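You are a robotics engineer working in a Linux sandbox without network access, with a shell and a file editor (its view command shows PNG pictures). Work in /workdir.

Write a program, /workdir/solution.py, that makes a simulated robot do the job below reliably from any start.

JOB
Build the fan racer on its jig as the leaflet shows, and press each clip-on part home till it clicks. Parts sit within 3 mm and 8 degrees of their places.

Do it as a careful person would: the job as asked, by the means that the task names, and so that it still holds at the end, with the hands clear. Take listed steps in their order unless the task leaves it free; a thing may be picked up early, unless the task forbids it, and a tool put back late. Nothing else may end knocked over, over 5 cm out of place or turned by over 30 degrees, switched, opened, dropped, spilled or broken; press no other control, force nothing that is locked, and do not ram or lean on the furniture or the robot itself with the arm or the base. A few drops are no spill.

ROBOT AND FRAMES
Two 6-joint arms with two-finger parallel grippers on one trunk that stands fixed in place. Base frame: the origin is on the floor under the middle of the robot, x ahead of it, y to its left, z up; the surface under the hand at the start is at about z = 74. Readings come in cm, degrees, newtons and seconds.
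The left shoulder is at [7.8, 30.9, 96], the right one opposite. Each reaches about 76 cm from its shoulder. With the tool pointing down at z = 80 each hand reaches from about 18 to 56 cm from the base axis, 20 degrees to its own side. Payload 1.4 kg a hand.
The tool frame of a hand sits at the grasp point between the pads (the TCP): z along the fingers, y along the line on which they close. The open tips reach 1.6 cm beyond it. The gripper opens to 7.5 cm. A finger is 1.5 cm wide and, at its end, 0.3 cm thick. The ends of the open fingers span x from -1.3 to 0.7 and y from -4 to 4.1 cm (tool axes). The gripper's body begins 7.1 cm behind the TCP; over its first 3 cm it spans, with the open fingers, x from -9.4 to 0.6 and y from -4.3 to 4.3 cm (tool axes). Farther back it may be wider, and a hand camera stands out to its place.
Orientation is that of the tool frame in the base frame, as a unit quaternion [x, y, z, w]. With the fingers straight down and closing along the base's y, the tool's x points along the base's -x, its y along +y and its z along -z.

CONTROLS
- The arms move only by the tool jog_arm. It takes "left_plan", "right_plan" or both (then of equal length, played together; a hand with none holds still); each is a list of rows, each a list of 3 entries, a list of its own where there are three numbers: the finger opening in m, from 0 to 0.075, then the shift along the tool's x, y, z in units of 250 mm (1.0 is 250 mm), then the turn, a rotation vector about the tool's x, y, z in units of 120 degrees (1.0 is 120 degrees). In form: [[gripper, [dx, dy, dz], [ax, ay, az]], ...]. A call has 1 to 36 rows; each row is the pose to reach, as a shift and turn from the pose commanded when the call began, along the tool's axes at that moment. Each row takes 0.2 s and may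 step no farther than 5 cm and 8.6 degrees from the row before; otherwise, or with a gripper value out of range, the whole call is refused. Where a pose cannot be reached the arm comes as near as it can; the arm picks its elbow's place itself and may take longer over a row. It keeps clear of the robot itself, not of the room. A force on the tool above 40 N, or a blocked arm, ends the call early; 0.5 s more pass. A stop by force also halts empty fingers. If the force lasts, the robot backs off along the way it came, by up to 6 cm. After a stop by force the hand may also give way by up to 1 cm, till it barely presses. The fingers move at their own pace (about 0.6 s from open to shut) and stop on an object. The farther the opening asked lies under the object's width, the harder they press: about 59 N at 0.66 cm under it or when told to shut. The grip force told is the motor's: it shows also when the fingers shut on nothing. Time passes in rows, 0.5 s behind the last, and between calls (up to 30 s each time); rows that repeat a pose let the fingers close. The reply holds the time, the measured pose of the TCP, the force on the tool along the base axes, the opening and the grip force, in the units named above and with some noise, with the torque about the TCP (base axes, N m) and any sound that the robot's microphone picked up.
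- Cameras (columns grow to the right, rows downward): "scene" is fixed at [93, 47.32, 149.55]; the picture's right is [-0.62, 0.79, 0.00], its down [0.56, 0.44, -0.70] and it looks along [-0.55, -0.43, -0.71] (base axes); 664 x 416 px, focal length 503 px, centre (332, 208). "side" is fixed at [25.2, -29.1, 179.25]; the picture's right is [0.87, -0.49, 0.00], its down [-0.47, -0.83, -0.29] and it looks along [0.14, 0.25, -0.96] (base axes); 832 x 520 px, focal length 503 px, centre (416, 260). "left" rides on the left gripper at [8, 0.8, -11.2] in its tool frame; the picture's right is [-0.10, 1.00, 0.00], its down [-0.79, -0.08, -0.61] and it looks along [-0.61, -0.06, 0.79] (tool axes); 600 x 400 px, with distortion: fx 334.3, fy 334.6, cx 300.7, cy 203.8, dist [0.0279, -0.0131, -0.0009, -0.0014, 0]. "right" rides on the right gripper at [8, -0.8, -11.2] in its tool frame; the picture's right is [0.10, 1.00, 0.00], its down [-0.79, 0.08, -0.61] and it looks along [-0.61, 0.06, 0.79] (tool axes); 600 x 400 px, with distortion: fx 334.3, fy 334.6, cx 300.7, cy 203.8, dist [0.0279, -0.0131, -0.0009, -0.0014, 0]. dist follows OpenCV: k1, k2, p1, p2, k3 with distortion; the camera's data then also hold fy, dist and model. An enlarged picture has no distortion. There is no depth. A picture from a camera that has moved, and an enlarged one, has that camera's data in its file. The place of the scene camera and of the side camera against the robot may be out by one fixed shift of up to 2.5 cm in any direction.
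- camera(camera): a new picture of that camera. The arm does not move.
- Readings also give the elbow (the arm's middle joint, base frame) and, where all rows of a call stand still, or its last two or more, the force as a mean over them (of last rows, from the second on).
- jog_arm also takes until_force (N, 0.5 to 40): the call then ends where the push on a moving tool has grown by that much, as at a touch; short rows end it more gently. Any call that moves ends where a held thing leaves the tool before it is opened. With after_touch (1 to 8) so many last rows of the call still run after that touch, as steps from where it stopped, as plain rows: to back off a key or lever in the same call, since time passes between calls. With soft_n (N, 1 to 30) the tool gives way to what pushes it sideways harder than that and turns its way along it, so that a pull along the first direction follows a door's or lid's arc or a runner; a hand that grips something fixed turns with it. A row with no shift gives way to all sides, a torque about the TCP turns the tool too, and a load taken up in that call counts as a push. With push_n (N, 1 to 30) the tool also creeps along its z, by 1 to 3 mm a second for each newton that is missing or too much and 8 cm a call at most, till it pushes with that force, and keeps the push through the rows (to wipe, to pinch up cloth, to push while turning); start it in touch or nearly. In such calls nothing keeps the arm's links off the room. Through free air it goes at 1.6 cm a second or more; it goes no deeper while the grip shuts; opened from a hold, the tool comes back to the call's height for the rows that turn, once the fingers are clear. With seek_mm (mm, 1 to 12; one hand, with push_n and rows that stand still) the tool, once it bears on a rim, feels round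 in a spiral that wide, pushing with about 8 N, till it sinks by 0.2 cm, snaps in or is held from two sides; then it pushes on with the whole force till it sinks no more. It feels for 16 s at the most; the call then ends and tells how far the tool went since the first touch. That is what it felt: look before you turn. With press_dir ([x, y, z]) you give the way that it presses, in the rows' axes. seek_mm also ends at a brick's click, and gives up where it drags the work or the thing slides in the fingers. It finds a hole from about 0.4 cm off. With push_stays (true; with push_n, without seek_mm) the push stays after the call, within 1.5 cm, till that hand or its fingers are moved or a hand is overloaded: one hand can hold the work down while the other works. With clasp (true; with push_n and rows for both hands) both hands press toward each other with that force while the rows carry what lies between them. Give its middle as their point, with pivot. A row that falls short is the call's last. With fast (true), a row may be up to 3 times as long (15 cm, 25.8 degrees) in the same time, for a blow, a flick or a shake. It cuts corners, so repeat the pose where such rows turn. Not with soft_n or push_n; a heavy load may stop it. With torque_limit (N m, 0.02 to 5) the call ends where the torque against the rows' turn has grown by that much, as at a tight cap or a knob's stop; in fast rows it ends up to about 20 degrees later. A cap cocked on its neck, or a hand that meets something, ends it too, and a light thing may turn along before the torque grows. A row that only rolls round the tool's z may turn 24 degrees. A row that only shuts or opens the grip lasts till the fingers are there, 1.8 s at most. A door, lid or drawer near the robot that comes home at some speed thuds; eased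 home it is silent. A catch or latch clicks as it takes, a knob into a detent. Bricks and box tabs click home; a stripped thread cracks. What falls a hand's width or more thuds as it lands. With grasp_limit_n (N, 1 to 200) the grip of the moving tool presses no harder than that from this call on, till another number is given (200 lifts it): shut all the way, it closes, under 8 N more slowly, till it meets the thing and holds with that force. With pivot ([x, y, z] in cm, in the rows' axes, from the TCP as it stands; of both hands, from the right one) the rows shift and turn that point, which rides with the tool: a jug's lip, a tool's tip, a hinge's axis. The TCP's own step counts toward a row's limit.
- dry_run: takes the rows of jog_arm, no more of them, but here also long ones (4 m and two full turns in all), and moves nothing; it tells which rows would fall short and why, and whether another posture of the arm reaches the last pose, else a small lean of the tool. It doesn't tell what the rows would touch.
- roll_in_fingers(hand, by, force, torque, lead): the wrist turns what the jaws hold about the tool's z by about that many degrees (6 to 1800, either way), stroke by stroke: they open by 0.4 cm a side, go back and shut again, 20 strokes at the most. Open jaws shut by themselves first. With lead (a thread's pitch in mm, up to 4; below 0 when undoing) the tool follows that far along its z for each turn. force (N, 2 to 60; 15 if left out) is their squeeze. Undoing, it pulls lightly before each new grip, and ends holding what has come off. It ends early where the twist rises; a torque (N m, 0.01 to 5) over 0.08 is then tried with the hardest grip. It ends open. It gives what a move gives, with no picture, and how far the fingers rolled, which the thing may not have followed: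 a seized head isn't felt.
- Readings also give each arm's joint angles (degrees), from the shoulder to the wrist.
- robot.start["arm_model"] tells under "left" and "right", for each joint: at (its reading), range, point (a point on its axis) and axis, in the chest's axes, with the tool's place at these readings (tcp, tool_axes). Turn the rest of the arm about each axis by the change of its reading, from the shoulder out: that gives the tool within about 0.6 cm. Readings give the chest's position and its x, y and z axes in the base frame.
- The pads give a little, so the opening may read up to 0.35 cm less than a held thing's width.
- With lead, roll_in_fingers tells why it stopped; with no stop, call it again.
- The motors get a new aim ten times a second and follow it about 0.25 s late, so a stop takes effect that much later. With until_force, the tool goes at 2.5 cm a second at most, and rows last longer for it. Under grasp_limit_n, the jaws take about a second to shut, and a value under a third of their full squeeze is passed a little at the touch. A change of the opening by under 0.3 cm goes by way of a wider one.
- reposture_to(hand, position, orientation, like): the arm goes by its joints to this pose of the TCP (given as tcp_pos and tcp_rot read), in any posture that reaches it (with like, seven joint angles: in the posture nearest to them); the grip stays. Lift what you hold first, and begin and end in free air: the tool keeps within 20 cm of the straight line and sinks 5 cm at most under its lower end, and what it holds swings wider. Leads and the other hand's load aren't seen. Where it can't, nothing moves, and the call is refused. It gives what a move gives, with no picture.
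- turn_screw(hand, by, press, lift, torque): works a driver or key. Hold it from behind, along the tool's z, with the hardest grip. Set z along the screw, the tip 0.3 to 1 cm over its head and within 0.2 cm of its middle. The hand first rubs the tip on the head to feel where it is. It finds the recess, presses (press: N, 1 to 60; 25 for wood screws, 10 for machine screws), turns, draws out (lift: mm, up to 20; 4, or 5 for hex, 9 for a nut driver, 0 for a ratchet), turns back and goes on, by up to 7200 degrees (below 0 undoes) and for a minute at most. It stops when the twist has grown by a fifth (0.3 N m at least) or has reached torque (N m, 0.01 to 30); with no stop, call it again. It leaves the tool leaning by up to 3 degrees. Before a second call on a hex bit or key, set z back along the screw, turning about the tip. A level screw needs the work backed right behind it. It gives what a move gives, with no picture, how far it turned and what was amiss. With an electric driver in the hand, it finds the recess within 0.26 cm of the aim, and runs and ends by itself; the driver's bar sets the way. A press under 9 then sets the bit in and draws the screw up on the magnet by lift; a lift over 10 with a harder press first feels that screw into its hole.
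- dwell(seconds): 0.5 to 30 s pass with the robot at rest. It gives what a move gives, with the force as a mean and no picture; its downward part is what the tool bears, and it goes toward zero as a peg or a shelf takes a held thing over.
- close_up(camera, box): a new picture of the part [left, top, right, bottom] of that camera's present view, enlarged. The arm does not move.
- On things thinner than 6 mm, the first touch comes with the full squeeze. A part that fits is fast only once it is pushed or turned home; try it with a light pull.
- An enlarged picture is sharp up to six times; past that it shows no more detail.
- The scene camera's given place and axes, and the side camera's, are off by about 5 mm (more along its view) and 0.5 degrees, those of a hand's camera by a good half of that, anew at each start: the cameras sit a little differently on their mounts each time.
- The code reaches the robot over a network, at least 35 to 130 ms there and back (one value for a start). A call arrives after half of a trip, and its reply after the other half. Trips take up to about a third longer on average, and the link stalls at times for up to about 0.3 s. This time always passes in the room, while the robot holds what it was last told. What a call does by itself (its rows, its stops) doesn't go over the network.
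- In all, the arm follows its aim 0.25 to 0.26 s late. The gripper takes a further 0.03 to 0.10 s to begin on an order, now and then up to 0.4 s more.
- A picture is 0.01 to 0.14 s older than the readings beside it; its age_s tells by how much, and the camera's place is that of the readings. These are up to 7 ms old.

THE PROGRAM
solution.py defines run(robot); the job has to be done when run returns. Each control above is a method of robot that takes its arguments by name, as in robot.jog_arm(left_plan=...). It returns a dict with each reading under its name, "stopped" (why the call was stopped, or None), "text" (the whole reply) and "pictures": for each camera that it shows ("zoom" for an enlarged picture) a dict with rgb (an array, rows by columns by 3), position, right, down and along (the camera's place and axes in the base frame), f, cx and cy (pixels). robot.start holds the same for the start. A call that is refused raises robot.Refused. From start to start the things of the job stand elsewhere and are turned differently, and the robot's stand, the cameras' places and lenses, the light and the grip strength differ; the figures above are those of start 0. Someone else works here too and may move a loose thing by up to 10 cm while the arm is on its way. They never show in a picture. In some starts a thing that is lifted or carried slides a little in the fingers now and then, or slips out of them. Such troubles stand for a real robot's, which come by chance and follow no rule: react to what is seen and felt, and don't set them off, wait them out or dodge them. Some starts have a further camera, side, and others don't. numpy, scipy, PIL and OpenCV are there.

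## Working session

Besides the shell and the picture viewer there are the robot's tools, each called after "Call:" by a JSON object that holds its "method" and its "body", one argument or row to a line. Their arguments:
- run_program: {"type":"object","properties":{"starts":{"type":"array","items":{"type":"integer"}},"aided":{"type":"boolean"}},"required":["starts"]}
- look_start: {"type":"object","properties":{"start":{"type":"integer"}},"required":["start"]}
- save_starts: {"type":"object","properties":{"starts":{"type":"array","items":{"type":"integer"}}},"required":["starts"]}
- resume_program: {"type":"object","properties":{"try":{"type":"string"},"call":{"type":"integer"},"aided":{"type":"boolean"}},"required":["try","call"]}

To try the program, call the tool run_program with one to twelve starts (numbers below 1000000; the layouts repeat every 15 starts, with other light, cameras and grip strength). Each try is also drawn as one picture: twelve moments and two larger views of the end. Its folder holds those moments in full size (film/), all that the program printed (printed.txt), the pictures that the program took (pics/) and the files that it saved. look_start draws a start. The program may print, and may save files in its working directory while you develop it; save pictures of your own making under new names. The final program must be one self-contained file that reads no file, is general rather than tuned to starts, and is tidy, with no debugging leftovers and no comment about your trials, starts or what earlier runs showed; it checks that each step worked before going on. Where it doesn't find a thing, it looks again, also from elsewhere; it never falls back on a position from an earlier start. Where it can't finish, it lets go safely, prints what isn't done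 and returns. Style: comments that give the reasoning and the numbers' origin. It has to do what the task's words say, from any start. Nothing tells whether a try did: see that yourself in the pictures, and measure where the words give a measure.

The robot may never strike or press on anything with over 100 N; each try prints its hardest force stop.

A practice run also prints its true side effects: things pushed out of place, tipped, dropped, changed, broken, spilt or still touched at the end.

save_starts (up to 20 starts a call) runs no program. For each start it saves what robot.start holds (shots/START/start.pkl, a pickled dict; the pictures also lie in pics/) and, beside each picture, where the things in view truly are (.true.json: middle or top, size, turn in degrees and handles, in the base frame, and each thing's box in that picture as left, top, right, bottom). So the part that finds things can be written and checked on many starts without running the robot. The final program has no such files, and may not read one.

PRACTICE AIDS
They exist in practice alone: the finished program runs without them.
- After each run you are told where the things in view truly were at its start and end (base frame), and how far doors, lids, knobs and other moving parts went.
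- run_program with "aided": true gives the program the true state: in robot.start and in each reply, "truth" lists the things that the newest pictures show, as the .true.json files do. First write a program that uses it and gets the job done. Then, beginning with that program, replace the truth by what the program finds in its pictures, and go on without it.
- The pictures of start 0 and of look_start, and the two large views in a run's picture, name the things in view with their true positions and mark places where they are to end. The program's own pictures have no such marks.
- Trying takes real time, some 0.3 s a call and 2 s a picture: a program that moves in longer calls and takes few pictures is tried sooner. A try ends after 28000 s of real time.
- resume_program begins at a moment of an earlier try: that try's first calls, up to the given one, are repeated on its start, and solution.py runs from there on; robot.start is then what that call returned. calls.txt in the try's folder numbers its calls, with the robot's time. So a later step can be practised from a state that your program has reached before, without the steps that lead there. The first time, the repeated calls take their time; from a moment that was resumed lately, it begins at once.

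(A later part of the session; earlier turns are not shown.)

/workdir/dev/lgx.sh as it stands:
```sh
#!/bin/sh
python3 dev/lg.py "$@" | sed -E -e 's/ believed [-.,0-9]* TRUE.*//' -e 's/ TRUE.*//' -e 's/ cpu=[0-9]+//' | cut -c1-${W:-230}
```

```bash
cd /workdir && cat src/d_arm.py && cat src/b_parts.py
```

```text
# ---------------------------------------------------------------------------------------------
# The arms. Their joints here are: azimuth, shoulder, elbow, wrist pitch, wrist side and roll (degrees).
# ---------------------------------------------------------------------------------------------
# The links' sizes follow from the robot's arm model. The limits keep some degrees from the joints' ends,
# and the elbow away from the stretched arm.
SIDES = dict(left=1, right=-1)
UPPER_ARM, FOREARM, CRANK, WRIST_LINK = 26.4, 25.224, 13.762, 7.4
WRIST_TO_TCP = np.array([4.4, 0, 16.63])
LOWEST, HIGHEST = np.array([-95, -40, 30, -85, -80, -114]), np.array([95, 110, 165, 85, 80, 114])
# Friction: a joint comes to rest this far behind its aim when it has turned down, or up (measured in free air).
LAG = np.array([[-0.22, -1.08, -0.55, -0.45, -0.41, -0.35], [0.25, 0.78, 0.68, 0.45, 0.41, 0.35]])
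STIFFNESS = np.array([80, 80, 80, 10, 10, 10])      # N m per radian that a joint is held off its aim
WIDEST = 7.5
BEAM = (14, 89)         # the x of its front and the z of its top


def shoulder_of(side):
    return np.array([6.0, 30.0 * SIDES[side], 96.0])


def forward(side, joints):
    """The tool's pose at some joint angles, and how it turns and shifts per degree of each."""
    azimuth, shoulder, elbow, pitch, lean, roll = np.moveaxis(rad(joints), -1, 0)[..., None]
    out, across = np.cos(azimuth) * EX + np.sin(azimuth) * EY, np.cos(azimuth) * EY - np.sin(azimuth) * EX
    toward = lambda angle: np.sin(angle) * out + np.cos(angle) * EZ
    link = toward(shoulder + elbow + pitch)
    steps = [0 * out + shoulder_of(side), 2 * out, UPPER_ARM * toward(shoulder),
             FOREARM * toward(shoulder + elbow - rad(CRANK)), WRIST_LINK * link, 0 * out]
    hinges = np.cumsum(np.stack(steps, -2), -2)
    z, level = np.cos(lean) * link + np.sin(lean) * across, np.cross(across, link)
    x = np.cos(roll) * level + np.sin(roll) * np.cross(z, level)
    T = np.zeros(x.shape[:-1] + (4, 4)) + np.eye(4)
    T[..., :3, :3] = np.stack([x, np.cross(z, x), z], -1)
    T[..., :3, 3] = hinges[..., 5, :] + T[..., :3, :3] @ WRIST_TO_TCP
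    axes = np.stack([0 * out + EZ, across, across, across, -level, z], -2)
    rates = np.concatenate([axes, np.cross(axes, T[..., None, :3, 3] - hinges)], -1)
    return T, rad(np.swapaxes(rates, -1, -2))


def inverse(side, T):
    """The joint angles for some tool poses. Out of reach, the arm points that way with its elbow at 25 degrees."""
    x, z = T[..., :3, 0], T[..., :3, 2]
    wrist = T[..., :3, 3] - T[..., :3, :3] @ WRIST_TO_TCP - shoulder_of(side)
    out = unit(wrist * (1, 1, 0))
    across = np.cross(EZ, out)
    dot = lambda a, b: (a * b).sum(-1)
    link = unit(z - dot(z, across)[..., None] * across)
    far, high = dot(wrist - WRIST_LINK * link, out) - 2, (wrist - WRIST_LINK * link)[..., 2]
    bend = np.arccos(np.clip((far ** 2 + high ** 2 - UPPER_ARM ** 2 - FOREARM ** 2) / (2 * UPPER_ARM * FOREARM), -1, 0.98))
    shoulder = np.arctan2(far, high) - np.arctan2(FOREARM * np.sin(bend), UPPER_ARM + FOREARM * np.cos(bend))
    elbow, level = bend + rad(CRANK), np.cross(across, link)
    pitch = np.arctan2(dot(link, out), link[..., 2]) % (2 * np.pi) - shoulder - elbow
    return deg(np.stack([np.arctan2(out[..., 1], out[..., 0]), shoulder, elbow, pitch, np.arcsin(np.clip(dot(z, across), -1, 1)),
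                         np.arctan2(dot(x, np.cross(z, level)), dot(x, level))], -1))


def leeway(joints):
    """How many degrees the joint that is nearest to its limit has left."""
    return np.minimum(joints - LOWEST, HIGHEST - joints).min(-1)


def own_room(side, joints):
    """How many cm the hand has left before the robot stops it. As dry runs tell, the camera, the wrist and the
    corners of the gripper's body must keep 5 cm from the beam that bears the arms, and 10 cm from the shoulder."""
    T = forward(side, joints)[0]
    points = np.array([-WRIST_TO_TCP, (8.3, 0, -11.5), *product((-8, -1), (-4, 4), [-9])]) @ T[:, :3, :3].swapaxes(1, 2) + T[:, None, :3, 3]
    beam = norm(np.maximum(points[..., ::2] - BEAM, 0), axis=-1) - 5
    shoulder = norm((points - shoulder_of(side))[..., :2], axis=-1) - (18, 10, 10, 10, 10, 10)      # nearer, the azimuth would whip round
    return np.minimum(beam, shoulder).min(1)


class Flex:
    """How an arm's true pose differs from its readings, learnt by a Kalman filter from its camera.

    Each joint is off by a constant, by its sag, by a gain, by the play in its gears and by a remainder
    that is forgotten as the arm moves on. The robot's place and the tool's mount are a little off too."""

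    def __init__(self, side):
        self.side = side
        self.values = np.zeros(42)
        self.values[18:24] = (-0.15, 0, 0, 0, -0.1, -0.1)
        self.rest = np.array([0.1, 0.12, 0.15, 0.2, 0.2, 0.25])
        self.spread = np.diag(np.r_[[2] * 6, 0.01, [0.8] * 4, 0.01, [0.2] * 6, [0.06] * 6, self.rest,
                                    0.003, 0.003, 0.01, 1.5, 1.5, 0.7, [0.005] * 3, [0.3] * 3] ** 2)

    def features(self, joints, slack):
        levers = deg(forward(self.side, joints)[1][..., 5, :]) / (1, 50, 30, 15, 15, 15)
        terms = (1, levers, rad(joints - (0, 30, 90, 45, 0, 0)), slack, 1)
        return np.stack(np.broadcast_arrays(*terms), -2)

    def bend(self, joints, slack=0):
        return (self.features(joints, slack) * self.values[:30].reshape(5, 6)).sum(-2)

    @property
    def play(self):
        return self.values[18:24]

    def mounts(self):
        return nudged(np.eye(4), self.values[30:36]), nudged(np.eye(4), self.values[36:])

    def tool(self, angles):
        """The tool's true pose at some true joint angles."""
        stand, mount = self.mounts()
        return stand @ forward(self.side, angles)[0] @ mount

    def angles(self, T):
        stand, mount = self.mounts()
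        return inverse(self.side, inv(stand) @ T @ inv(mount))

    def slopes(self, joints, slack, point):
        """How a frame that rides on the tool at this point turns and shifts with each of the values."""
        T, rates = forward(self.side, joints + self.bend(joints, slack))
        carried = lambda arm: np.block([[np.eye(3), np.zeros((3, 3))], [-skew(arm), np.eye(3)]])
        arm = T[:3, :3] @ point
        by_joints = np.hstack([rates * row for row in self.features(joints, slack)])
        return carried(arm) @ np.c_[by_joints, carried(T[:3, 3]), np.kron(np.eye(2), T[:3, :3])]

    def forget(self, travel):
        """The remainder is new after some 25 degrees of travel."""
        kept = np.ones(42)
        kept[24:30] = np.exp(-travel / 25)
        self.values *= kept
        self.spread *= np.outer(kept, kept)
        self.spread[24:30, 24:30] += np.diag(self.rest ** 2 * (1 - kept[24:30] ** 2))

    def unsettle(self, degrees):
        self.spread[24:30, 24:30] += np.diag((self.rest / self.rest[0] * degrees) ** 2)

    def learn(self, slopes, node):
        """Takes in what a fit has made of a node whose prior came from these slopes."""
        expected = slopes @ self.spread @ slopes.T
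        gain = self.spread @ slopes.T @ np.linalg.inv(expected)
        self.values += gain @ gap(node.T, node.prior)
        self.spread -= gain @ (expected - node.spread) @ gain.T


class Arm:
    """One arm, steered by its true joint angles: the readings plus what Flex adds to them."""

    def __init__(self, robot, side):
        self.robot, self.side, self.flex = robot, side, Flex(side)
        self.opening, self.slack, self.barred = WIDEST, np.zeros(6), []
        self.aim, self.stops = None, 0
        self.joints = inverse(side, self.pose_in(robot.start))
        self.note(robot.start)
        self.eye_read = inv(self.pose_in(robot.start)) @ camera_pose(robot.start["pictures"][side])
        self.eye = self.eye_read.copy()

    def pose_in(self, reply):
        return pose(Rotation.from_quat(reply[f"{self.side}_tcp_rot"]).as_matrix(), reply[f"{self.side}_tcp_pos"])

    def note_pose(self, T):
        joints = inverse(self.side, T)
        self.slack = np.clip(self.slack + (joints - self.joints) / 0.15, -1, 1)     # the play is about 0.15 degrees each way
        self.flex.forget(norm(joints - self.joints))
        self.joints = joints

    def note(self, reply):
        self.note_pose(self.pose_in(reply))
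        self.width, self.force = reply[f"{self.side}_width"], np.array(reply[f"{self.side}_wrist_force"])
        self.reply = reply
        return reply

    @property
    def angles(self):
        return self.joints + self.flex.bend(self.joints, self.slack)

    @property
    def tool(self):
        return self.flex.tool(self.angles)

    def readings_for(self, angles):
        return angles - self.flex.bend(angles - self.flex.bend(angles))

    @property
    def aimless(self):
        """Rows count from the last aim, which is unknown after a row that fell short or a stop of either arm."""
        return self.aim is None or self.stops < self.robot.stops

    @property
    def astray(self):
        """Whether it has come to rest farther from its aim than friction accounts for."""
        return self.aimless or np.abs(inverse(self.side, self.aim) - self.joints).max() > 4

    def aim_at(self, joints):
        return forward(self.side, np.clip(joints, LOWEST - 2, HIGHEST + 2))[0]

    def regain_aim(self):
        """A move to a given pose sets the aim anew."""
        self.note(self.robot.latest)
        self.aim = self.aim_at(self.joints)
        with suppress(self.robot.refused):
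            self.note(self.robot.reposture_to(hand=self.side, position=self.aim[:3, 3].tolist(),
                                              orientation=Rotation.from_matrix(self.aim[:3, :3]).as_quat().tolist()))
        self.stops = self.robot.stops

    def come_to_rest(self):
        """The joints may creep on after the last row; those of a stretched arm for a second or two."""
        for _ in range(6):
            before = self.tool
            self.note(self.robot.dwell(seconds=0.5))
            if apart(before, self.tool)[0] < 0.07:
                return

    def send(self, aims, **options):
        """Plays some aims (poses as the arm reads them), cut into rows that are short enough."""
        rows, last = [], self.aim
        for aim in aims:
            step = gap(aim, last)
            count = int(max(norm(step[3:]) / 4.8, deg(norm(step[:3])) / 8.3)) + 1
            rows += [nudged(last, step * k / count) for k in range(1, count)] + [aim]
            last = aim
        for first in range(0, len(rows), 36):
            chunk = rows[first:first + 36]
            plan = [[self.opening / 100, (D[:3, 3] / 25).tolist(), (deg(logr(D)) / 120).tolist()] for D in inv(self.aim) @ chunk]
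            self.aim = chunk[-1]
            self.note(self.robot.jog_arm(**{f"{self.side}_plan": plan}, **options))
            if self.reply["stopped"] or "out of reach" in self.reply["text"]:
                if not self.reply["stopped"]: LOG(" <SHORT", self.reply["text"].split("can: ")[-1].split(")")[0], self.joints.round(), ">", end="")  #D
                self.aim = None
                break
        return self.reply

    def aims_for(self, way):
        """The aims that take the joints along a way of true angles. A joint that is to move is aimed ahead
        by its friction and play; one that is to stay is aimed at the middle of its dead band."""
        aims, angles, slack = [], self.angles, self.slack
        for goal in way:
            heading = np.sign(goal - angles) * (np.abs(goal - angles) > 0.012)
            angles, slack = np.where(heading, goal, angles), np.where(heading, heading, slack)
            joints = angles - self.flex.bend(self.readings_for(angles), slack)
            aims.append(joints + LAG.mean(0) + heading * (LAG[1] - LAG[0]) / 2)
        return list(self.aim_at(np.array(aims)))

    def follow(self, way):
        """The first row only takes up the dead bands; else the joints would start one after the other, and the tool swerve."""
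        if self.aimless:
            self.regain_aim()
        return self.send(self.aims_for([self.angles + np.clip(way[0] - self.angles, -0.015, 0.015), *way]))

    def line_to(self, goal, step):
        """The true angles along the straight line to a pose, in steps that shrink toward its end."""
        start = self.tool
        twist = gap(goal, start)
        length, left = max(norm(twist[3:]), deg(norm(twist[:3])) / 3, 1e-6), [0.0]
        while left[0] + 1.5 * min(step, 0.25 + 0.7 * left[0]) < length:
            left.insert(0, left[0] + min(step, 0.25 + 0.7 * left[0]))
        return list(self.flex.angles(np.array([nudged(start, twist * (1 - d / length)) for d in left])))

    def move(self, goal, step=2.5):
        return self.follow(self.line_to(goal, step))

    def settle(self, goal, back, within, point=(0, 0, TIP), tries=6):
        """Comes to a pose from the direction back, till a point on the tool is within so many cm of its
        place across that direction. The joints stick and slip, so each arrival differs by about a
        millimetre; coming anew leaves them all leaning the way on. The aim leads by little, as a miss that
        stays may be something in the way; and a part that has snapped in meanwhile isn't lifted again."""
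        lead, snaps = np.zeros(3), self.robot.snaps
        for attempt in range(tries + 1):
            miss = apply(goal, point) - apply(self.tool, point)
            along = miss @ back
            off = norm(miss - along * back)
            if attempt == tries or self.robot.snaps > snaps or (off < within * (1 + 0.12 * attempt) and abs(along) < 0.15):
                return off
            if attempt == 2 and off > 0.35:     # friction doesn't account for that much
                LOG(" <regain>", end="")  #D
                self.regain_aim()
            lead += miss * (0.4 if attempt else 0)
            aside = lead - (lead @ back) * back
            lead = aside * min(0.15 / max(norm(aside), 1e-6), 1) + np.clip(lead @ back, -0.1, 0.4) * back
            self.follow(self.flex.angles(np.array([moved(goal, lead + back * d) for d in (0.5, 0.5, 0.25, 0)])))

    def push(self, force, point, rows=2):
        """Bears on what the hand touches with a force that acts at a point. Each joint is aimed beyond where it
        is by its share of the load; an aim straight beyond the tool would make the soft wrist shove sideways.
        An arm with a joint some 9 degrees off its aim counts as blocked, so the force is cut short of that."""
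        if self.aimless:
            self.regain_aim()
        load = np.r_[np.cross(point - self.tool[:3, 3], force), force] / 100
        lean, friction = deg(load @ deg(forward(self.side, self.angles)[1]) / STIFFNESS), (LAG[1] - LAG[0]) / 2
        lean *= 7 / max(np.abs(lean).max(), 7)
        aim = self.aim_at(self.joints + LAG.mean(0) + lean + np.clip(lean, -friction, friction))
        return self.send([nudged(self.aim, gap(aim, self.aim) * k / rows) for k in range(1, rows + 1)])

    def grip(self, opening, **options):
        """Sets the fingers and waits for them."""
        self.opening = float(np.clip(opening, 0, WIDEST))
        if self.aimless:
            self.regain_aim()
        return self.send([self.aim], **options)


def across(axis, low, high=None, slack=0.035, dislike=0):
    """A pair of faces to pinch: a frame whose z is the axis across them, their heights in it, how far
    a spot may lie from these to count as a part of them, and what speaks against them."""
    return pose(aligning(unit(axis), EZ)), low, -low if high is None else high, slack, dislike


def turns(axis, count):
    return np.array([turn(axis, 360 * k / count) for k in range(count)])


class Kind:
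    """What is to be known about one kind of part.

    pinches: its pairs of faces; alike: the turns that leave it looking the same; lead: how far over its
    seat it first meets the car; axis: the one that it is round about; spins: the turns that its seat leaves
    free; drop: how far over its seat it may be let go; snug: the force along its x that slides it off the
    rim of its bay and against the other wall; host: the part that it sits on; tabs: how much of its
    width a finger may slip past; leans: the ways it may be held as it goes in."""

    def __init__(self, paint, pinches, alike=turns(EZ, 2), lead=0.8, clips=True, axis=None, spins=None, drop=0.0, snug=0,
                 host=None, tabs=0.0, leans=turns(EZ, 1)):
        self.paint, self.pinches, self.alike, self.lead, self.clips, self.axis = paint, pinches, alike, lead, clips, axis
        self.spins, self.drop, self.snug = alike if spins is None else spins, drop, snug
        self.host, self.tabs, self.leans = host, tabs, leans

    def righted(self, T):
        """A round part's pose, rolled till its z is uppermost."""
        if self.axis is None or self.axis[2]:
            return T
        up = T[2, :3] - self.axis * (T[2, :3] @ self.axis)
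        return T @ turn(self.axis, deg(np.arctan2(np.cross(EZ, up) @ self.axis, up[2])))

    def rolled_as(self, T, other):
        """A round part's pose, rolled as it is in another one; the pictures don't tell."""
        return T if self.axis is None else pose(aligning(other[:3, :3] @ self.axis, T[:3, :3] @ self.axis) @ other[:3, :3], T[:3, 3])

    def off(self, A, B):
        """How far the pose A is from the nearest look-alike of B, in cm and degrees."""
        between = (inv(A) @ B @ self.alike)[:, :3, :3]
        cosine = (np.trace(between, axis1=1, axis2=2) - 1) / 2 if self.axis is None else between @ self.axis @ self.axis
        return norm(A[:3, 3] - B[:3, 3]), deg(np.arccos(np.clip(cosine.max(), -1, 1)))

    def same(self, A, B):
        cm, degrees = self.off(A, B)
        return cm < 0.6 and degrees < 25


AS_IT_IS = turns(EZ, 1)
ROLLED = np.array([yaw @ turn(EY, roll) for yaw in turns(EZ, 2) for roll in (0, -20, 20, -40, 40)])
# Leant by 6 degrees the battery still fits its bay, and the arm reaches 2.5 cm farther.
LEANT = np.array([shift(0, 0.04 * s, 0.14 * abs(s)) @ turn(EX, 6 * s) for s in (0, -1, 1)])
# Disliked are the pinches that leave a finger next to no room at the seat, as between the keeper and a tyre.
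KINDS = dict(
    wheels=Kind(BLACK, [across(EX, -WHEEL)], ROLLED, 0.75, clips=False, axis=EY),
    keeper=Kind(BLUE, [across(EX, -1.395), across(EY, -1.4, dislike=3), across(EZ, 0, 1.49)]),
    battery=Kind(PRINT, [across(EX, -2.43, 2.44, dislike=1), across(EY, -1.32), across(EZ, 0, 1.68)], AS_IT_IS, 0.7,
                 clips=False, drop=0.2, snug=-8, leans=LEANT),
    jumper=Kind(RED, [across(EX, -0.7), across(EY, -1.3), across(EZ, 0, 1.97)]),
    strap=Kind(BLACK, [across(EX, -0.8), across(EY, -2.41)]),
    bumper=Kind(ORANGE, [across(EX, -1.2), across(EY, -2.89), across(EZ, 0, 1.25)]),
    lamp=Kind(YELLOW, [across(EX, -0.75, slack=0.05)], turns(EZ, 20), 0.75, axis=EZ, host="bumper"),
    pylon=Kind(ORANGE, [across(EX, -2.26), across(EY, -2.1), across(EX, -1.8), across(EY, -1.29)], AS_IT_IS),
    motor=Kind(STEEL, [across(EY, -MOTOR_RADIUS), across(EX, -2.48, 1.885, dislike=3)], AS_IT_IS, 1.0,
               clips=False, axis=EX, drop=0.3, snug=3, host="pylon", tabs=0.6),
    clamp=Kind(BLUE, [across(EX, -0.9), across(EY, -2.1)], drop=0.35, host="pylon"),
    propeller=Kind(PINK, [], turns(EZ, 3), 1.0, spins=turns(EZ, 36), host="pylon"),
    fin=Kind(ORANGE, [across(EX, -1.06), across(EY, -0.1), across(EY, -0.8), across(EX, -0.9, 2.38)], AS_IT_IS),
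    guard=Kind(BLACK, [across(EX, -0.59)], AS_IT_IS))

# The leaflet's steps in their order: each part with its seat on the chassis. The far lamp goes on before
# the near one, over which the fingers pass, and the fin before the guard, which would be in their way.
STEPS = [("wheels", shift(AXLES[0], 0, 0.6)), ("wheels", shift(AXLES[1], 0, 0.6)),
         ("keeper", shift(AXLES[0], 0, 0)), ("keeper", shift(AXLES[1], 0, 0)),
         ("battery", shift(-4.52, 0, 0)), ("jumper", shift(-0.7, 0, 0)), ("strap", shift(-4.5, 0, 0)),
         ("bumper", shift(-12.4, 0, 0)), ("lamp", shift(-12.4, 1.9, 1.25)), ("lamp", shift(-12.4, -1.9, 1.25)),
         ("pylon", shift(5.6, 0, 0)), ("motor", shift(5.6, 0, 3.0 + MOTOR_RADIUS)), ("clamp", shift(5.6, 0, 3.23)),
         ("propeller", shift(7.95, 0, 3.0 + MOTOR_RADIUS) @ turn(EY, 90)),
         ("fin", shift(11.85, 0, 0)), ("guard", shift(10, 0, 0))]
```

```bash
cd /workdir && cat src/b_models.py && cat dev/setup.py dev/t57.py && cat dev/lgy.sh
```

```text
# ---------------------------------------------------------------------------------------------
# Models
# ---------------------------------------------------------------------------------------------
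# Each paint's usual tone in the pictures (log red/green, log blue/green, log brightness), and how much
# each of the three varies with light and shade.
PAINTS = dict(
    MAT=((-0.23, -0.19, 4.32), (0.05, 0.04, 0.35)), WOOD=((0.17, -0.29, 4.86), (0.07, 0.09, 0.4)),
    BOARD=((0.25, -0.38, 4.1), (0.07, 0.07, 0.6)), WHITE=((0.05, -0.08, 5.05), (0.05, 0.05, 0.4)),
    LABEL=((0.08, -0.16, 5.1), (0.05, 0.05, 0.4)), COPPER=((0.54, -0.46, 4.3), (0.1, 0.1, 0.4)),
    BRASS=((0.2, -0.45, 4.5), (0.07, 0.12, 0.4)), BLACK=((0.0, -0.04, 3.7), (0.07, 0.06, 0.55)),
    BLUE=((-0.41, 0.38, 4.45), (0.12, 0.07, 0.45)), ORANGE=((0.65, -0.73, 4.3), (0.1, 0.18, 0.45)),
    RED=((0.99, -0.15, 4.15), (0.17, 0.08, 0.5)), YELLOW=((0.2, -1.12, 4.7), (0.05, 0.22, 0.35)),
    PINK=((0.48, 0.07, 4.9), (0.1, 0.05, 0.35)), STEEL=((-0.02, -0.04, 4.65), (0.07, 0.06, 0.45)),
    CHROME=((-0.2, -0.2, 4.05), (0.18, 0.1, 0.5)), PRINT=((-0.22, 0.18, 4.55), (0.24, 0.19, 0.5)),
    HOLE=((0.9, -0.2, 3.2), (0.3, 0.2, 0.4)), HIDDEN=((0.03, -0.07, 3.8), (0.07, 0.07, 0.55)),
    ROOM=((0.05, -0.08, 4.6), (0.25, 0.25, 0.9)))
(MAT, WOOD, BOARD, WHITE, LABEL, COPPER, BRASS, BLACK, BLUE, ORANGE, RED, YELLOW, PINK, STEEL, CHROME, PRINT,
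 HOLE, HIDDEN, ROOM) = range(len(PAINTS))
TONES, PLAY = np.array(list(PAINTS.values())).swapaxes(0, 1)

# All sizes below were measured by fitting these shapes to close views of the kit. A part's frame is the
# one it has on the car: x toward the rear, z up, the origin in the middle of its underside.
BOTH = (-1, 1)
TABLE_Z, MAT_Z, PLATE_Z = 74.0, 75.2, 76.6
MAT_HALF = np.array([15.95, 36.9])
AXLES = (-9.0, 2.0)
WHEEL, MOTOR_RADIUS, GUARD_MIDDLE = 1.86, 1.38, 4.39


def peg(x, y, paint=WHITE, z=0.0, tall=0.8):
    return lathe([(z, 0.245), (z + tall - 0.18, 0.245), (z + tall, 0.12)], 2, (x, y, 0), paint, 12)


def wall(inner, out, thick, tall, axis, span, paint, lip=0.17, slope=0.23):
    """An upright wall whose inner top edge is chamfered; out is 1 or -1, tall its two heights."""
    foot, top = tall
    section = ((0, foot), (thick, foot), (thick, top), (thick - lip, top), (0, top - slope))
    return prism([(inner + out * u, z) for u, z in section], axis, span, paint)


def mat_model():
    """The mat on the table, with its label and the kit's wooden holders. The origin is the middle of its top."""
    xs, ys = np.outer(MAT_HALF, BOTH)
    pieces = [box(xs, ys, (-0.03, 0), MAT), box(xs, ys, (-1.2, -0.03), BOARD, trust=0),
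              box((-15.54, -13.55), (-7.45, 7.45), (-0.02, 0.005), LABEL),
              box((-19, 62), (-62, 62), (-3, -1.2), WOOD, trust=0),
              lathe([(0, 0.42), (1.0, 0.42)], 2, (0.5, -30.47, 0), BOARD, 10, trust=0),
              *(box((x - 0.22, x + 0.22), (-31.85, -28.75), (0, 0.4), BOARD, trust=0) for x in (8.8, 11.2)),
              *(lathe([(0, 0.25), (0.8, 0.25)], 2, (-9.95, y, 0), BOARD, 8, trust=0) for y in (-27.45, -28.5))]
    return pieces + [box((4.74, 12.3), (y - 0.21, y + 0.21), (0, 0.37), BOARD, trust=0.5) for y in (21.21, 23.73, 29.74, 32.28)]


def chassis_model():
    """The chassis on its jig. The origin is the middle of the plate's top."""
    pieces = [slab(13.42, 2.41, 0.53, (-0.58, 0), WHITE, 0.04), box((-14, 14), (-2.4, 2.4), (-1.4, -0.58), BOARD, trust=0.3)]
    pieces += [peg(x, 0) for x in (4.6, 6.6, 11.5, 12.55)]
    for s in BOTH:
        pieces.append(box((s * 13.45, s * 14.02), (-1.61, 1.61), (-0.58, -0.17), BOARD, 0.03, 0.5))
        pieces += [box((x - 0.9, x + 0.9), (s * 2.44, s * 3.0), (-1.4, -0.17), BOARD, 0.03, 0.5) for x in (-3.7, 7.8)]
        pieces += [peg(-12.4, s * 0.9), peg(-4.5, s * 1.93), peg(-0.7, s * 0.7, BRASS), peg(10, s * 2.0)]
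        pieces.append(box((-2.03, 4.39), (s * 0.51, s * 0.89), (-0.1, 0.005), COPPER))
        for a in AXLES:
            pieces += [peg(a + s * 0.9, 0), box((a - 0.18, a + 0.18), (s * 1.7, s * 2.31), (0, 0.44), WHITE)]
            pieces += [wall(a + t * 0.18, t, 0.48, (0, 1.2), 1, (s * 1.7, s * 2.31), WHITE, 0.23, 0.36) for t in BOTH]
        end = -4.525 + s * 2.475     # the battery's bay
        pieces.append(wall(end, s, 0.31, (0, 0.7), 1, (-1.35, 1.35), WHITE))
        pieces += [wall(t * 1.35, t, 0.31, (0, 0.7), 0, (end + s * 0.31, end - s * 0.6), WHITE) for t in BOTH]
    return pieces


def wheels_model():
    """Its origin is the middle of the axle."""
    tyres = [lathe([(s * 2.61, WHEEL), (s * 3.47, WHEEL)], 1, (0, 0, 0), BLACK, 24) for s in BOTH]
    return tyres + [lathe([(-2.61, 0.15), (2.61, 0.15)], 1, (0, 0, 0), STEEL, 10)]


def battery_model():
    top, inside = (1.56, 1.684), (-1.29, 1.29)
    return [box((-2.43, 2.11), (-1.32, 1.32), (0, 1.68), PRINT, 0.1),
            box((-2.4, -1.11), inside, top, WHITE, 0.05), box((1.67, 2.08), inside, top, WHITE, 0.05),
            box((2, 2.114), (-1.22, 1.22), (0.1, 1.58), BLACK, trust=0),
            box((-2.434, -2.3), (-1.22, 1.22), (0.1, 1.58), CHROME, trust=0),
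            *(lathe([(2.11, r), (2.44, r)], 0, (0, y, 0.84), STEEL, 8, 0.2) for y, r in ((-0.65, 0.27), (0.65, 0.37)))]


def bridge(half_x, half_y, tall, inner, under, paint):
    """A bar on two legs."""
    xs = (-half_x, half_x)
    legs = [box(xs, (s * inner, s * half_y), (0, under + 0.1), paint, 0.05) for s in BOTH]
    return [box(xs, (-half_y, half_y), (under, tall), paint, 0.05)] + legs


def keeper_model():
    legs = [box((s * 0.25, s * 1.395), (-1.4, 1.4), (0, 0.95), BLUE, 0.06) for s in BOTH]
    return [box((-1.395, 1.395), (-1.4, 1.4), (0.85, 1.49), BLUE, 0.06)] + legs


def jumper_model():
    """Only the two holes in its underside tell that from its top."""
    holes = [lathe([(-0.005, 0.28), (0.02, 0.28)], 2, (0, s * 0.7, 0), HOLE, 10) for s in BOTH]
    return [slab(0.7, 1.3, 0.35, (0, 1.97), RED, 0.1)] + holes


def bumper_model():
    return [slab(1.2, 2.89, 0.82, (0, 1.25), ORANGE, 0.06)] + [peg(0, s * 1.9, ORANGE, 1.25, 0.75) for s in BOTH]


def lamp_model():
    dome = [(0.95, 0.71), (1.26, 0.7), (1.6, 0.59), (1.78, 0.33)]
    return [lathe([(0, 0.75), (0.95, 0.75)], 2, (0, 0, 0), CHROME), lathe(dome, 2, (0, 0, 0), YELLOW, smooth=True)]


def pylon_model():
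    """The tray's front wall is the lower one, to let the motor's tabs pass."""
    pieces = [slab(1.8, 1.29, 0.25, (0, 1.15), ORANGE, 0.06, facets=2),
              box((-1.17, 1.17), (-0.84, 0.84), (1.05, 2.7), ORANGE, 0.08), box((-2.26, 2.26), (-1.74, 1.74), (2.63, 3.0), ORANGE)]
    for s, height in zip(BOTH, (3.3, 3.72)):
        pieces += [wall(s * 1.43, s, 0.31, (3.0, 4.0), 0, (-2.26, 2.26), ORANGE),
                   wall(s * 1.95, s, 0.31, (3.0, height), 1, (-1.43, 1.43), ORANGE, slope=0.2),
                   box((-1.22, 1.22), (s * 1.74, s * 2.1), (2.9, 3.25), ORANGE, trust=0.3)]
        pieces += [wall(t * 0.93, t, 0.29, (3.25, 4.0), 1, (s * 1.74, s * 2.1), ORANGE, 0.1) for t in BOTH]
    return pieces


def motor_model():
    """Its origin is the middle of the can; the shaft points along x."""
    r, at = MOTOR_RADIUS, (0, 0, 0)
    return [lathe([(-1.885, r - 0.06), (-1.825, r), (1.825, r), (1.885, r - 0.06)], 0, at, STEEL, 24),
            lathe([(-2.16, 0.49), (2.14, 0.49)], 0, at, STEEL, 12), lathe([(2.14, 0.115), (3.3, 0.115)], 0, at, STEEL, 10),
            *(box((-2.48, -1.885), (-0.17, 0.17), (s * 0.76, s * 0.8), BRASS) for s in BOTH)]


def propeller_model():
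    """Its z runs along the hub, from the mouth of the hole to the nose. A station of a blade is its
    radius, its two edges and their heights."""
    stations = ((0.4, 0.5, -0.4, 0.88, 0.2), (1.0, 1.04, -0.77, 0.9, 0.12), (1.6, 1.3, -0.96, 0.89, 0.12),
                (2.2, 1.35, -1.0, 0.87, 0.14), (2.8, 1.16, -0.8, 0.79, 0.2), (3.39, 0.7, -0.23, 0.65, 0.38))
    rims = np.array([[(r, y, z + skin) for y, z in ((a, za), (b, zb)) for skin in (-0.03, 0.03)] for r, a, b, za, zb in stations])
    blades = [Piece(apply(turn(EZ, angle), rims[k:k + 2].reshape(-1, 3)), PINK, smooth=True)
              for angle in (63.3, 183.3, 303.3) for k in range(len(rims) - 1)]
    return [lathe([(0, 0.6), (0.9, 0.56), (1.0, 0.45)], 2, (0, 0, 0), PINK, 14)] + blades


def guard_model():
    """The spokes lie toward its rear."""
    def ring(radii, xs, count, trust):
        fair, step = 2 / (1 + np.cos(np.pi / count)), 2 * np.pi / count
        return [prism([(fair * r * np.sin(a), GUARD_MIDDLE - fair * r * np.cos(a)) for r in radii for a in (k * step, (k + 1) * step)],
                      0, xs, BLACK, trust=trust) for k in range(count)]

    rear = (0.1, 0.39)
    spoke = np.array([(0, r, w) for r in (0.95, 3.72) for w in (-0.09, 0.09)])
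    spokes = [prism(apply(turn(EX, 60 * k), spoke)[:, 1:] + (0, GUARD_MIDDLE), 0, rear, BLACK, trust=0.7) for k in range(6)]
    rings = ring((3.71, 3.97), (-0.59, 0.59), 24, 1) + ring((2.17, 2.37), rear, 14, 0.5) + ring((0.72, 0.96), rear, 8, 0.5)
    return [box((-0.59, 0.59), (-2.41, 2.41), (0, 1.1), BLACK, 0.04)] + rings + spokes


def fin_model():
    blade = [(-0.9, 1.1), (0.9, 1.1), (2.38, 3.4), (2.38, 7.25), (0.35, 7.25), (-0.9, 4.37)]
    return [slab(1.06, 0.8, 0.32, (0, 1.15), ORANGE, 0.06, facets=2), prism(blade, 1, (-0.1, 0.1), ORANGE)]


SHAPES = {kind: Shape(pieces) for kind, pieces in dict(
    wheels=wheels_model(), keeper=keeper_model(), battery=battery_model(), bumper=bumper_model(), lamp=lamp_model(),
    jumper=jumper_model(), strap=bridge(0.8, 2.41, 2.15, 1.46, 1.8, BLACK), pylon=pylon_model(), motor=motor_model(),
    clamp=bridge(0.9, 2.1, 2.97, 1.76, 2.67, BLUE), propeller=propeller_model(), guard=guard_model(), fin=fin_model()).items()}
# To the fingers, the motor's two tabs are one broad stub.
FELT_SHAPES = dict(SHAPES, motor=Shape(motor_model() + [lathe([(-2.48, 1.1), (-1.885, 1.1)], 0, (0, 0, 0), BRASS)]))
MAT_SHAPE, CHASSIS_SHAPE = Shape(mat_model()), Shape(chassis_model())
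# The leaflet is an A3 sheet that leans back by 1 in 2. Its origin is the middle of its foot.
LEAFLET_SHAPE = Shape([prism([(0, 0), (13.4, 26.8), (14, 0)], 1, (-21, 21), ROOM, trust=0)])
MAT_LINES = np.array([[(x, -36, 0), (x, 36, 0)] for x in range(-15, 16, 5)] + [[(-15, y, 0), (15, y, 0)] for y in range(-35, 36, 5)], float)
CHASSIS_ON_MAT = shift(4.52, 0.02, PLATE_Z - MAT_Z) @ turn(EZ, -90)

# A finger's sections from its tip back: z, the x of its slanting edge, and how far its inner and its
# outer face lie outside the opening. Its straight edge is at x = 0.6.
TIP = 1.6
FINGER = np.array([(TIP, -0.58, 0.01, 0.31), (-1.08, -3.0, 0.09, 0.78), (-5, -6.7, 0.45, 2.38), (-7.2, -9.4, 0.6, 2.9)])
BACK = unit([-0.35, 0, -1])     # along the middle of the fingers' wedge: drawn back this way, both edges gain room


def fingers_model(opening, paint, grown=0.0):
    r = 0.06
    sections = [[(x, opening / 2 + y, min(z, TIP - r)) for x in (back + r, 0.6 - r) for y in (inner + r, outer - r)]
                for z, back, inner, outer in FINGER]
    return Shape(Piece(np.vstack(sections[k:k + 2]) * (1, s, 1), paint, r + grown, trust=k < 2, smooth=True) for s in BOTH for k in range(3))
exec(open('dev/lib.py').read()); exec(open('dev/fake.py').read())
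W={**pickle.load(open('dev/founda.pkl','rb')),**pickle.load(open('dev/foundb.pkl','rb'))}
Bench.log=staticmethod(lambda *a,**k:None)
import os
def G(kind,_c={}):
    f=f'/tmp/grasps_{kind}.pkl'
    if kind not in _c:
        if not os.path.exists(f): pickle.dump(Grasps(kind).__dict__,open(f,'wb'))
        g=Grasps.__new__(Grasps); g.__dict__=pickle.load(open(f,'rb')); _c[kind]=g
    return _c[kind]
def scene(s,upto=0,dx=0,dy=0):
    b=fakebench(s); b.grasps_of=G; M0=b.mat; D=shift(dx,dy,0); b.lay_out(D@M0); M=b.mat
    b.leaflet=M@W[s][0] if s in W else M@shift(21,0,-1.2); g=b.ground()
    for t in truths(s):
        k=kindof(t['name']); T=D@tpose(t,M0)
        if t['tilt'] and k not in('motor','propeller'): T=moved(T,-g.clearance(apply(T,SHAPES[k].hull),0)*EZ)
        b.parts.append(Part(k,KINDS[k].righted(T))); b.parts[-1].sure=True
    for step in range(upto):
        p=next(p for p in b.parts if p.kind==STEPS[step][0] and p.step is None); p.node,p.step=Node(b.seat(step)),step
    return b
exec(open('dev/setup.py').read())
for s in (11,3,4,10):
    b=scene(s,13); p=b.one('propeller'); b.parts=[q for q in b.parts if q.kind!='guard']
    r=b.route(p,b.seat(13)); print(s,r.start[0],r.start[1].side)
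    for a in b.arms: print('  ',a.side,r.taking[a].round(1),r.seating[a].round(1))
    a=b.arms[1]; 
    for n in range(6):
        c,al=r.takes(a,r.lying[None],r.grasps.tool[[n]],5.5)
        print('    ',n,[a.flex.angles(r.lying@A@r.grasps.tool[n]).round().tolist() for A in r.kind.alike if leeway(a.flex.angles(r.lying@A@r.grasps.tool[n]))>-8])
#!/bin/sh
# compact log: RUN from to max
W=${W:-200} dev/lgx.sh "$@" | grep -v '^ inspect.*2 views sup \.[3-9]' | grep -v '^ *$' | sed -E 's/ g[0-9.]*\/[0-9]* g/ g/; s/ in hand [^ ]* / ih /; s/ accept (\S+ \S+) .*/ accept \1/; s/ open \S+ jump / jump /'
```

```bash
cd /workdir && for s in 49 51 55 56; do echo "=== $s"; W=420 dev/lgy.sh runs/030_start$s 13 14 22; done 2>&1 | cut -c1-420
```

```text
=== 49
Traceback (most recent call last):
  File "/workdir/dev/lg.py", line 3, in <module>
    a=sys.argv[1:]; t=open(f'/workdir/runs/{a[0]}/log.txt').read()
                      ~~~~^^^^^^^^^^^^^^^^^^^^^^^^^^^^^^^^^
FileNotFoundError: [Errno 2] No such file or directory: '/workdir/runs/runs/030_start49/log.txt'
=== 51
Traceback (most recent call last):
  File "/workdir/dev/lg.py", line 3, in <module>
    a=sys.argv[1:]; t=open(f'/workdir/runs/{a[0]}/log.txt').read()
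                      ~~~~^^^^^^^^^^^^^^^^^^^^^^^^^^^^^^^^^
FileNotFoundError: [Errno 2] No such file or directory: '/workdir/runs/runs/030_start51/log.txt'
=== 55
Traceback (most recent call last):
  File "/workdir/dev/lg.py", line 3, in <module>
    a=sys.argv[1:]; t=open(f'/workdir/runs/{a[0]}/log.txt').read()
                      ~~~~^^^^^^^^^^^^^^^^^^^^^^^^^^^^^^^^^
FileNotFoundError: [Errno 2] No such file or directory: '/workdir/runs/runs/030_start55/log.txt'
=== 56
Traceback (most recent call last):
  File "/workdir/dev/lg.py", line 3, in <module>
    a=sys.argv[1:]; t=open(f'/workdir/runs/{a[0]}/log.txt').read()
                      ~~~~^^^^^^^^^^^^^^^^^^^^^^^^^^^^^^^^^
FileNotFoundError: [Errno 2] No such file or directory: '/workdir/runs/runs/030_start56/log.txt'
```

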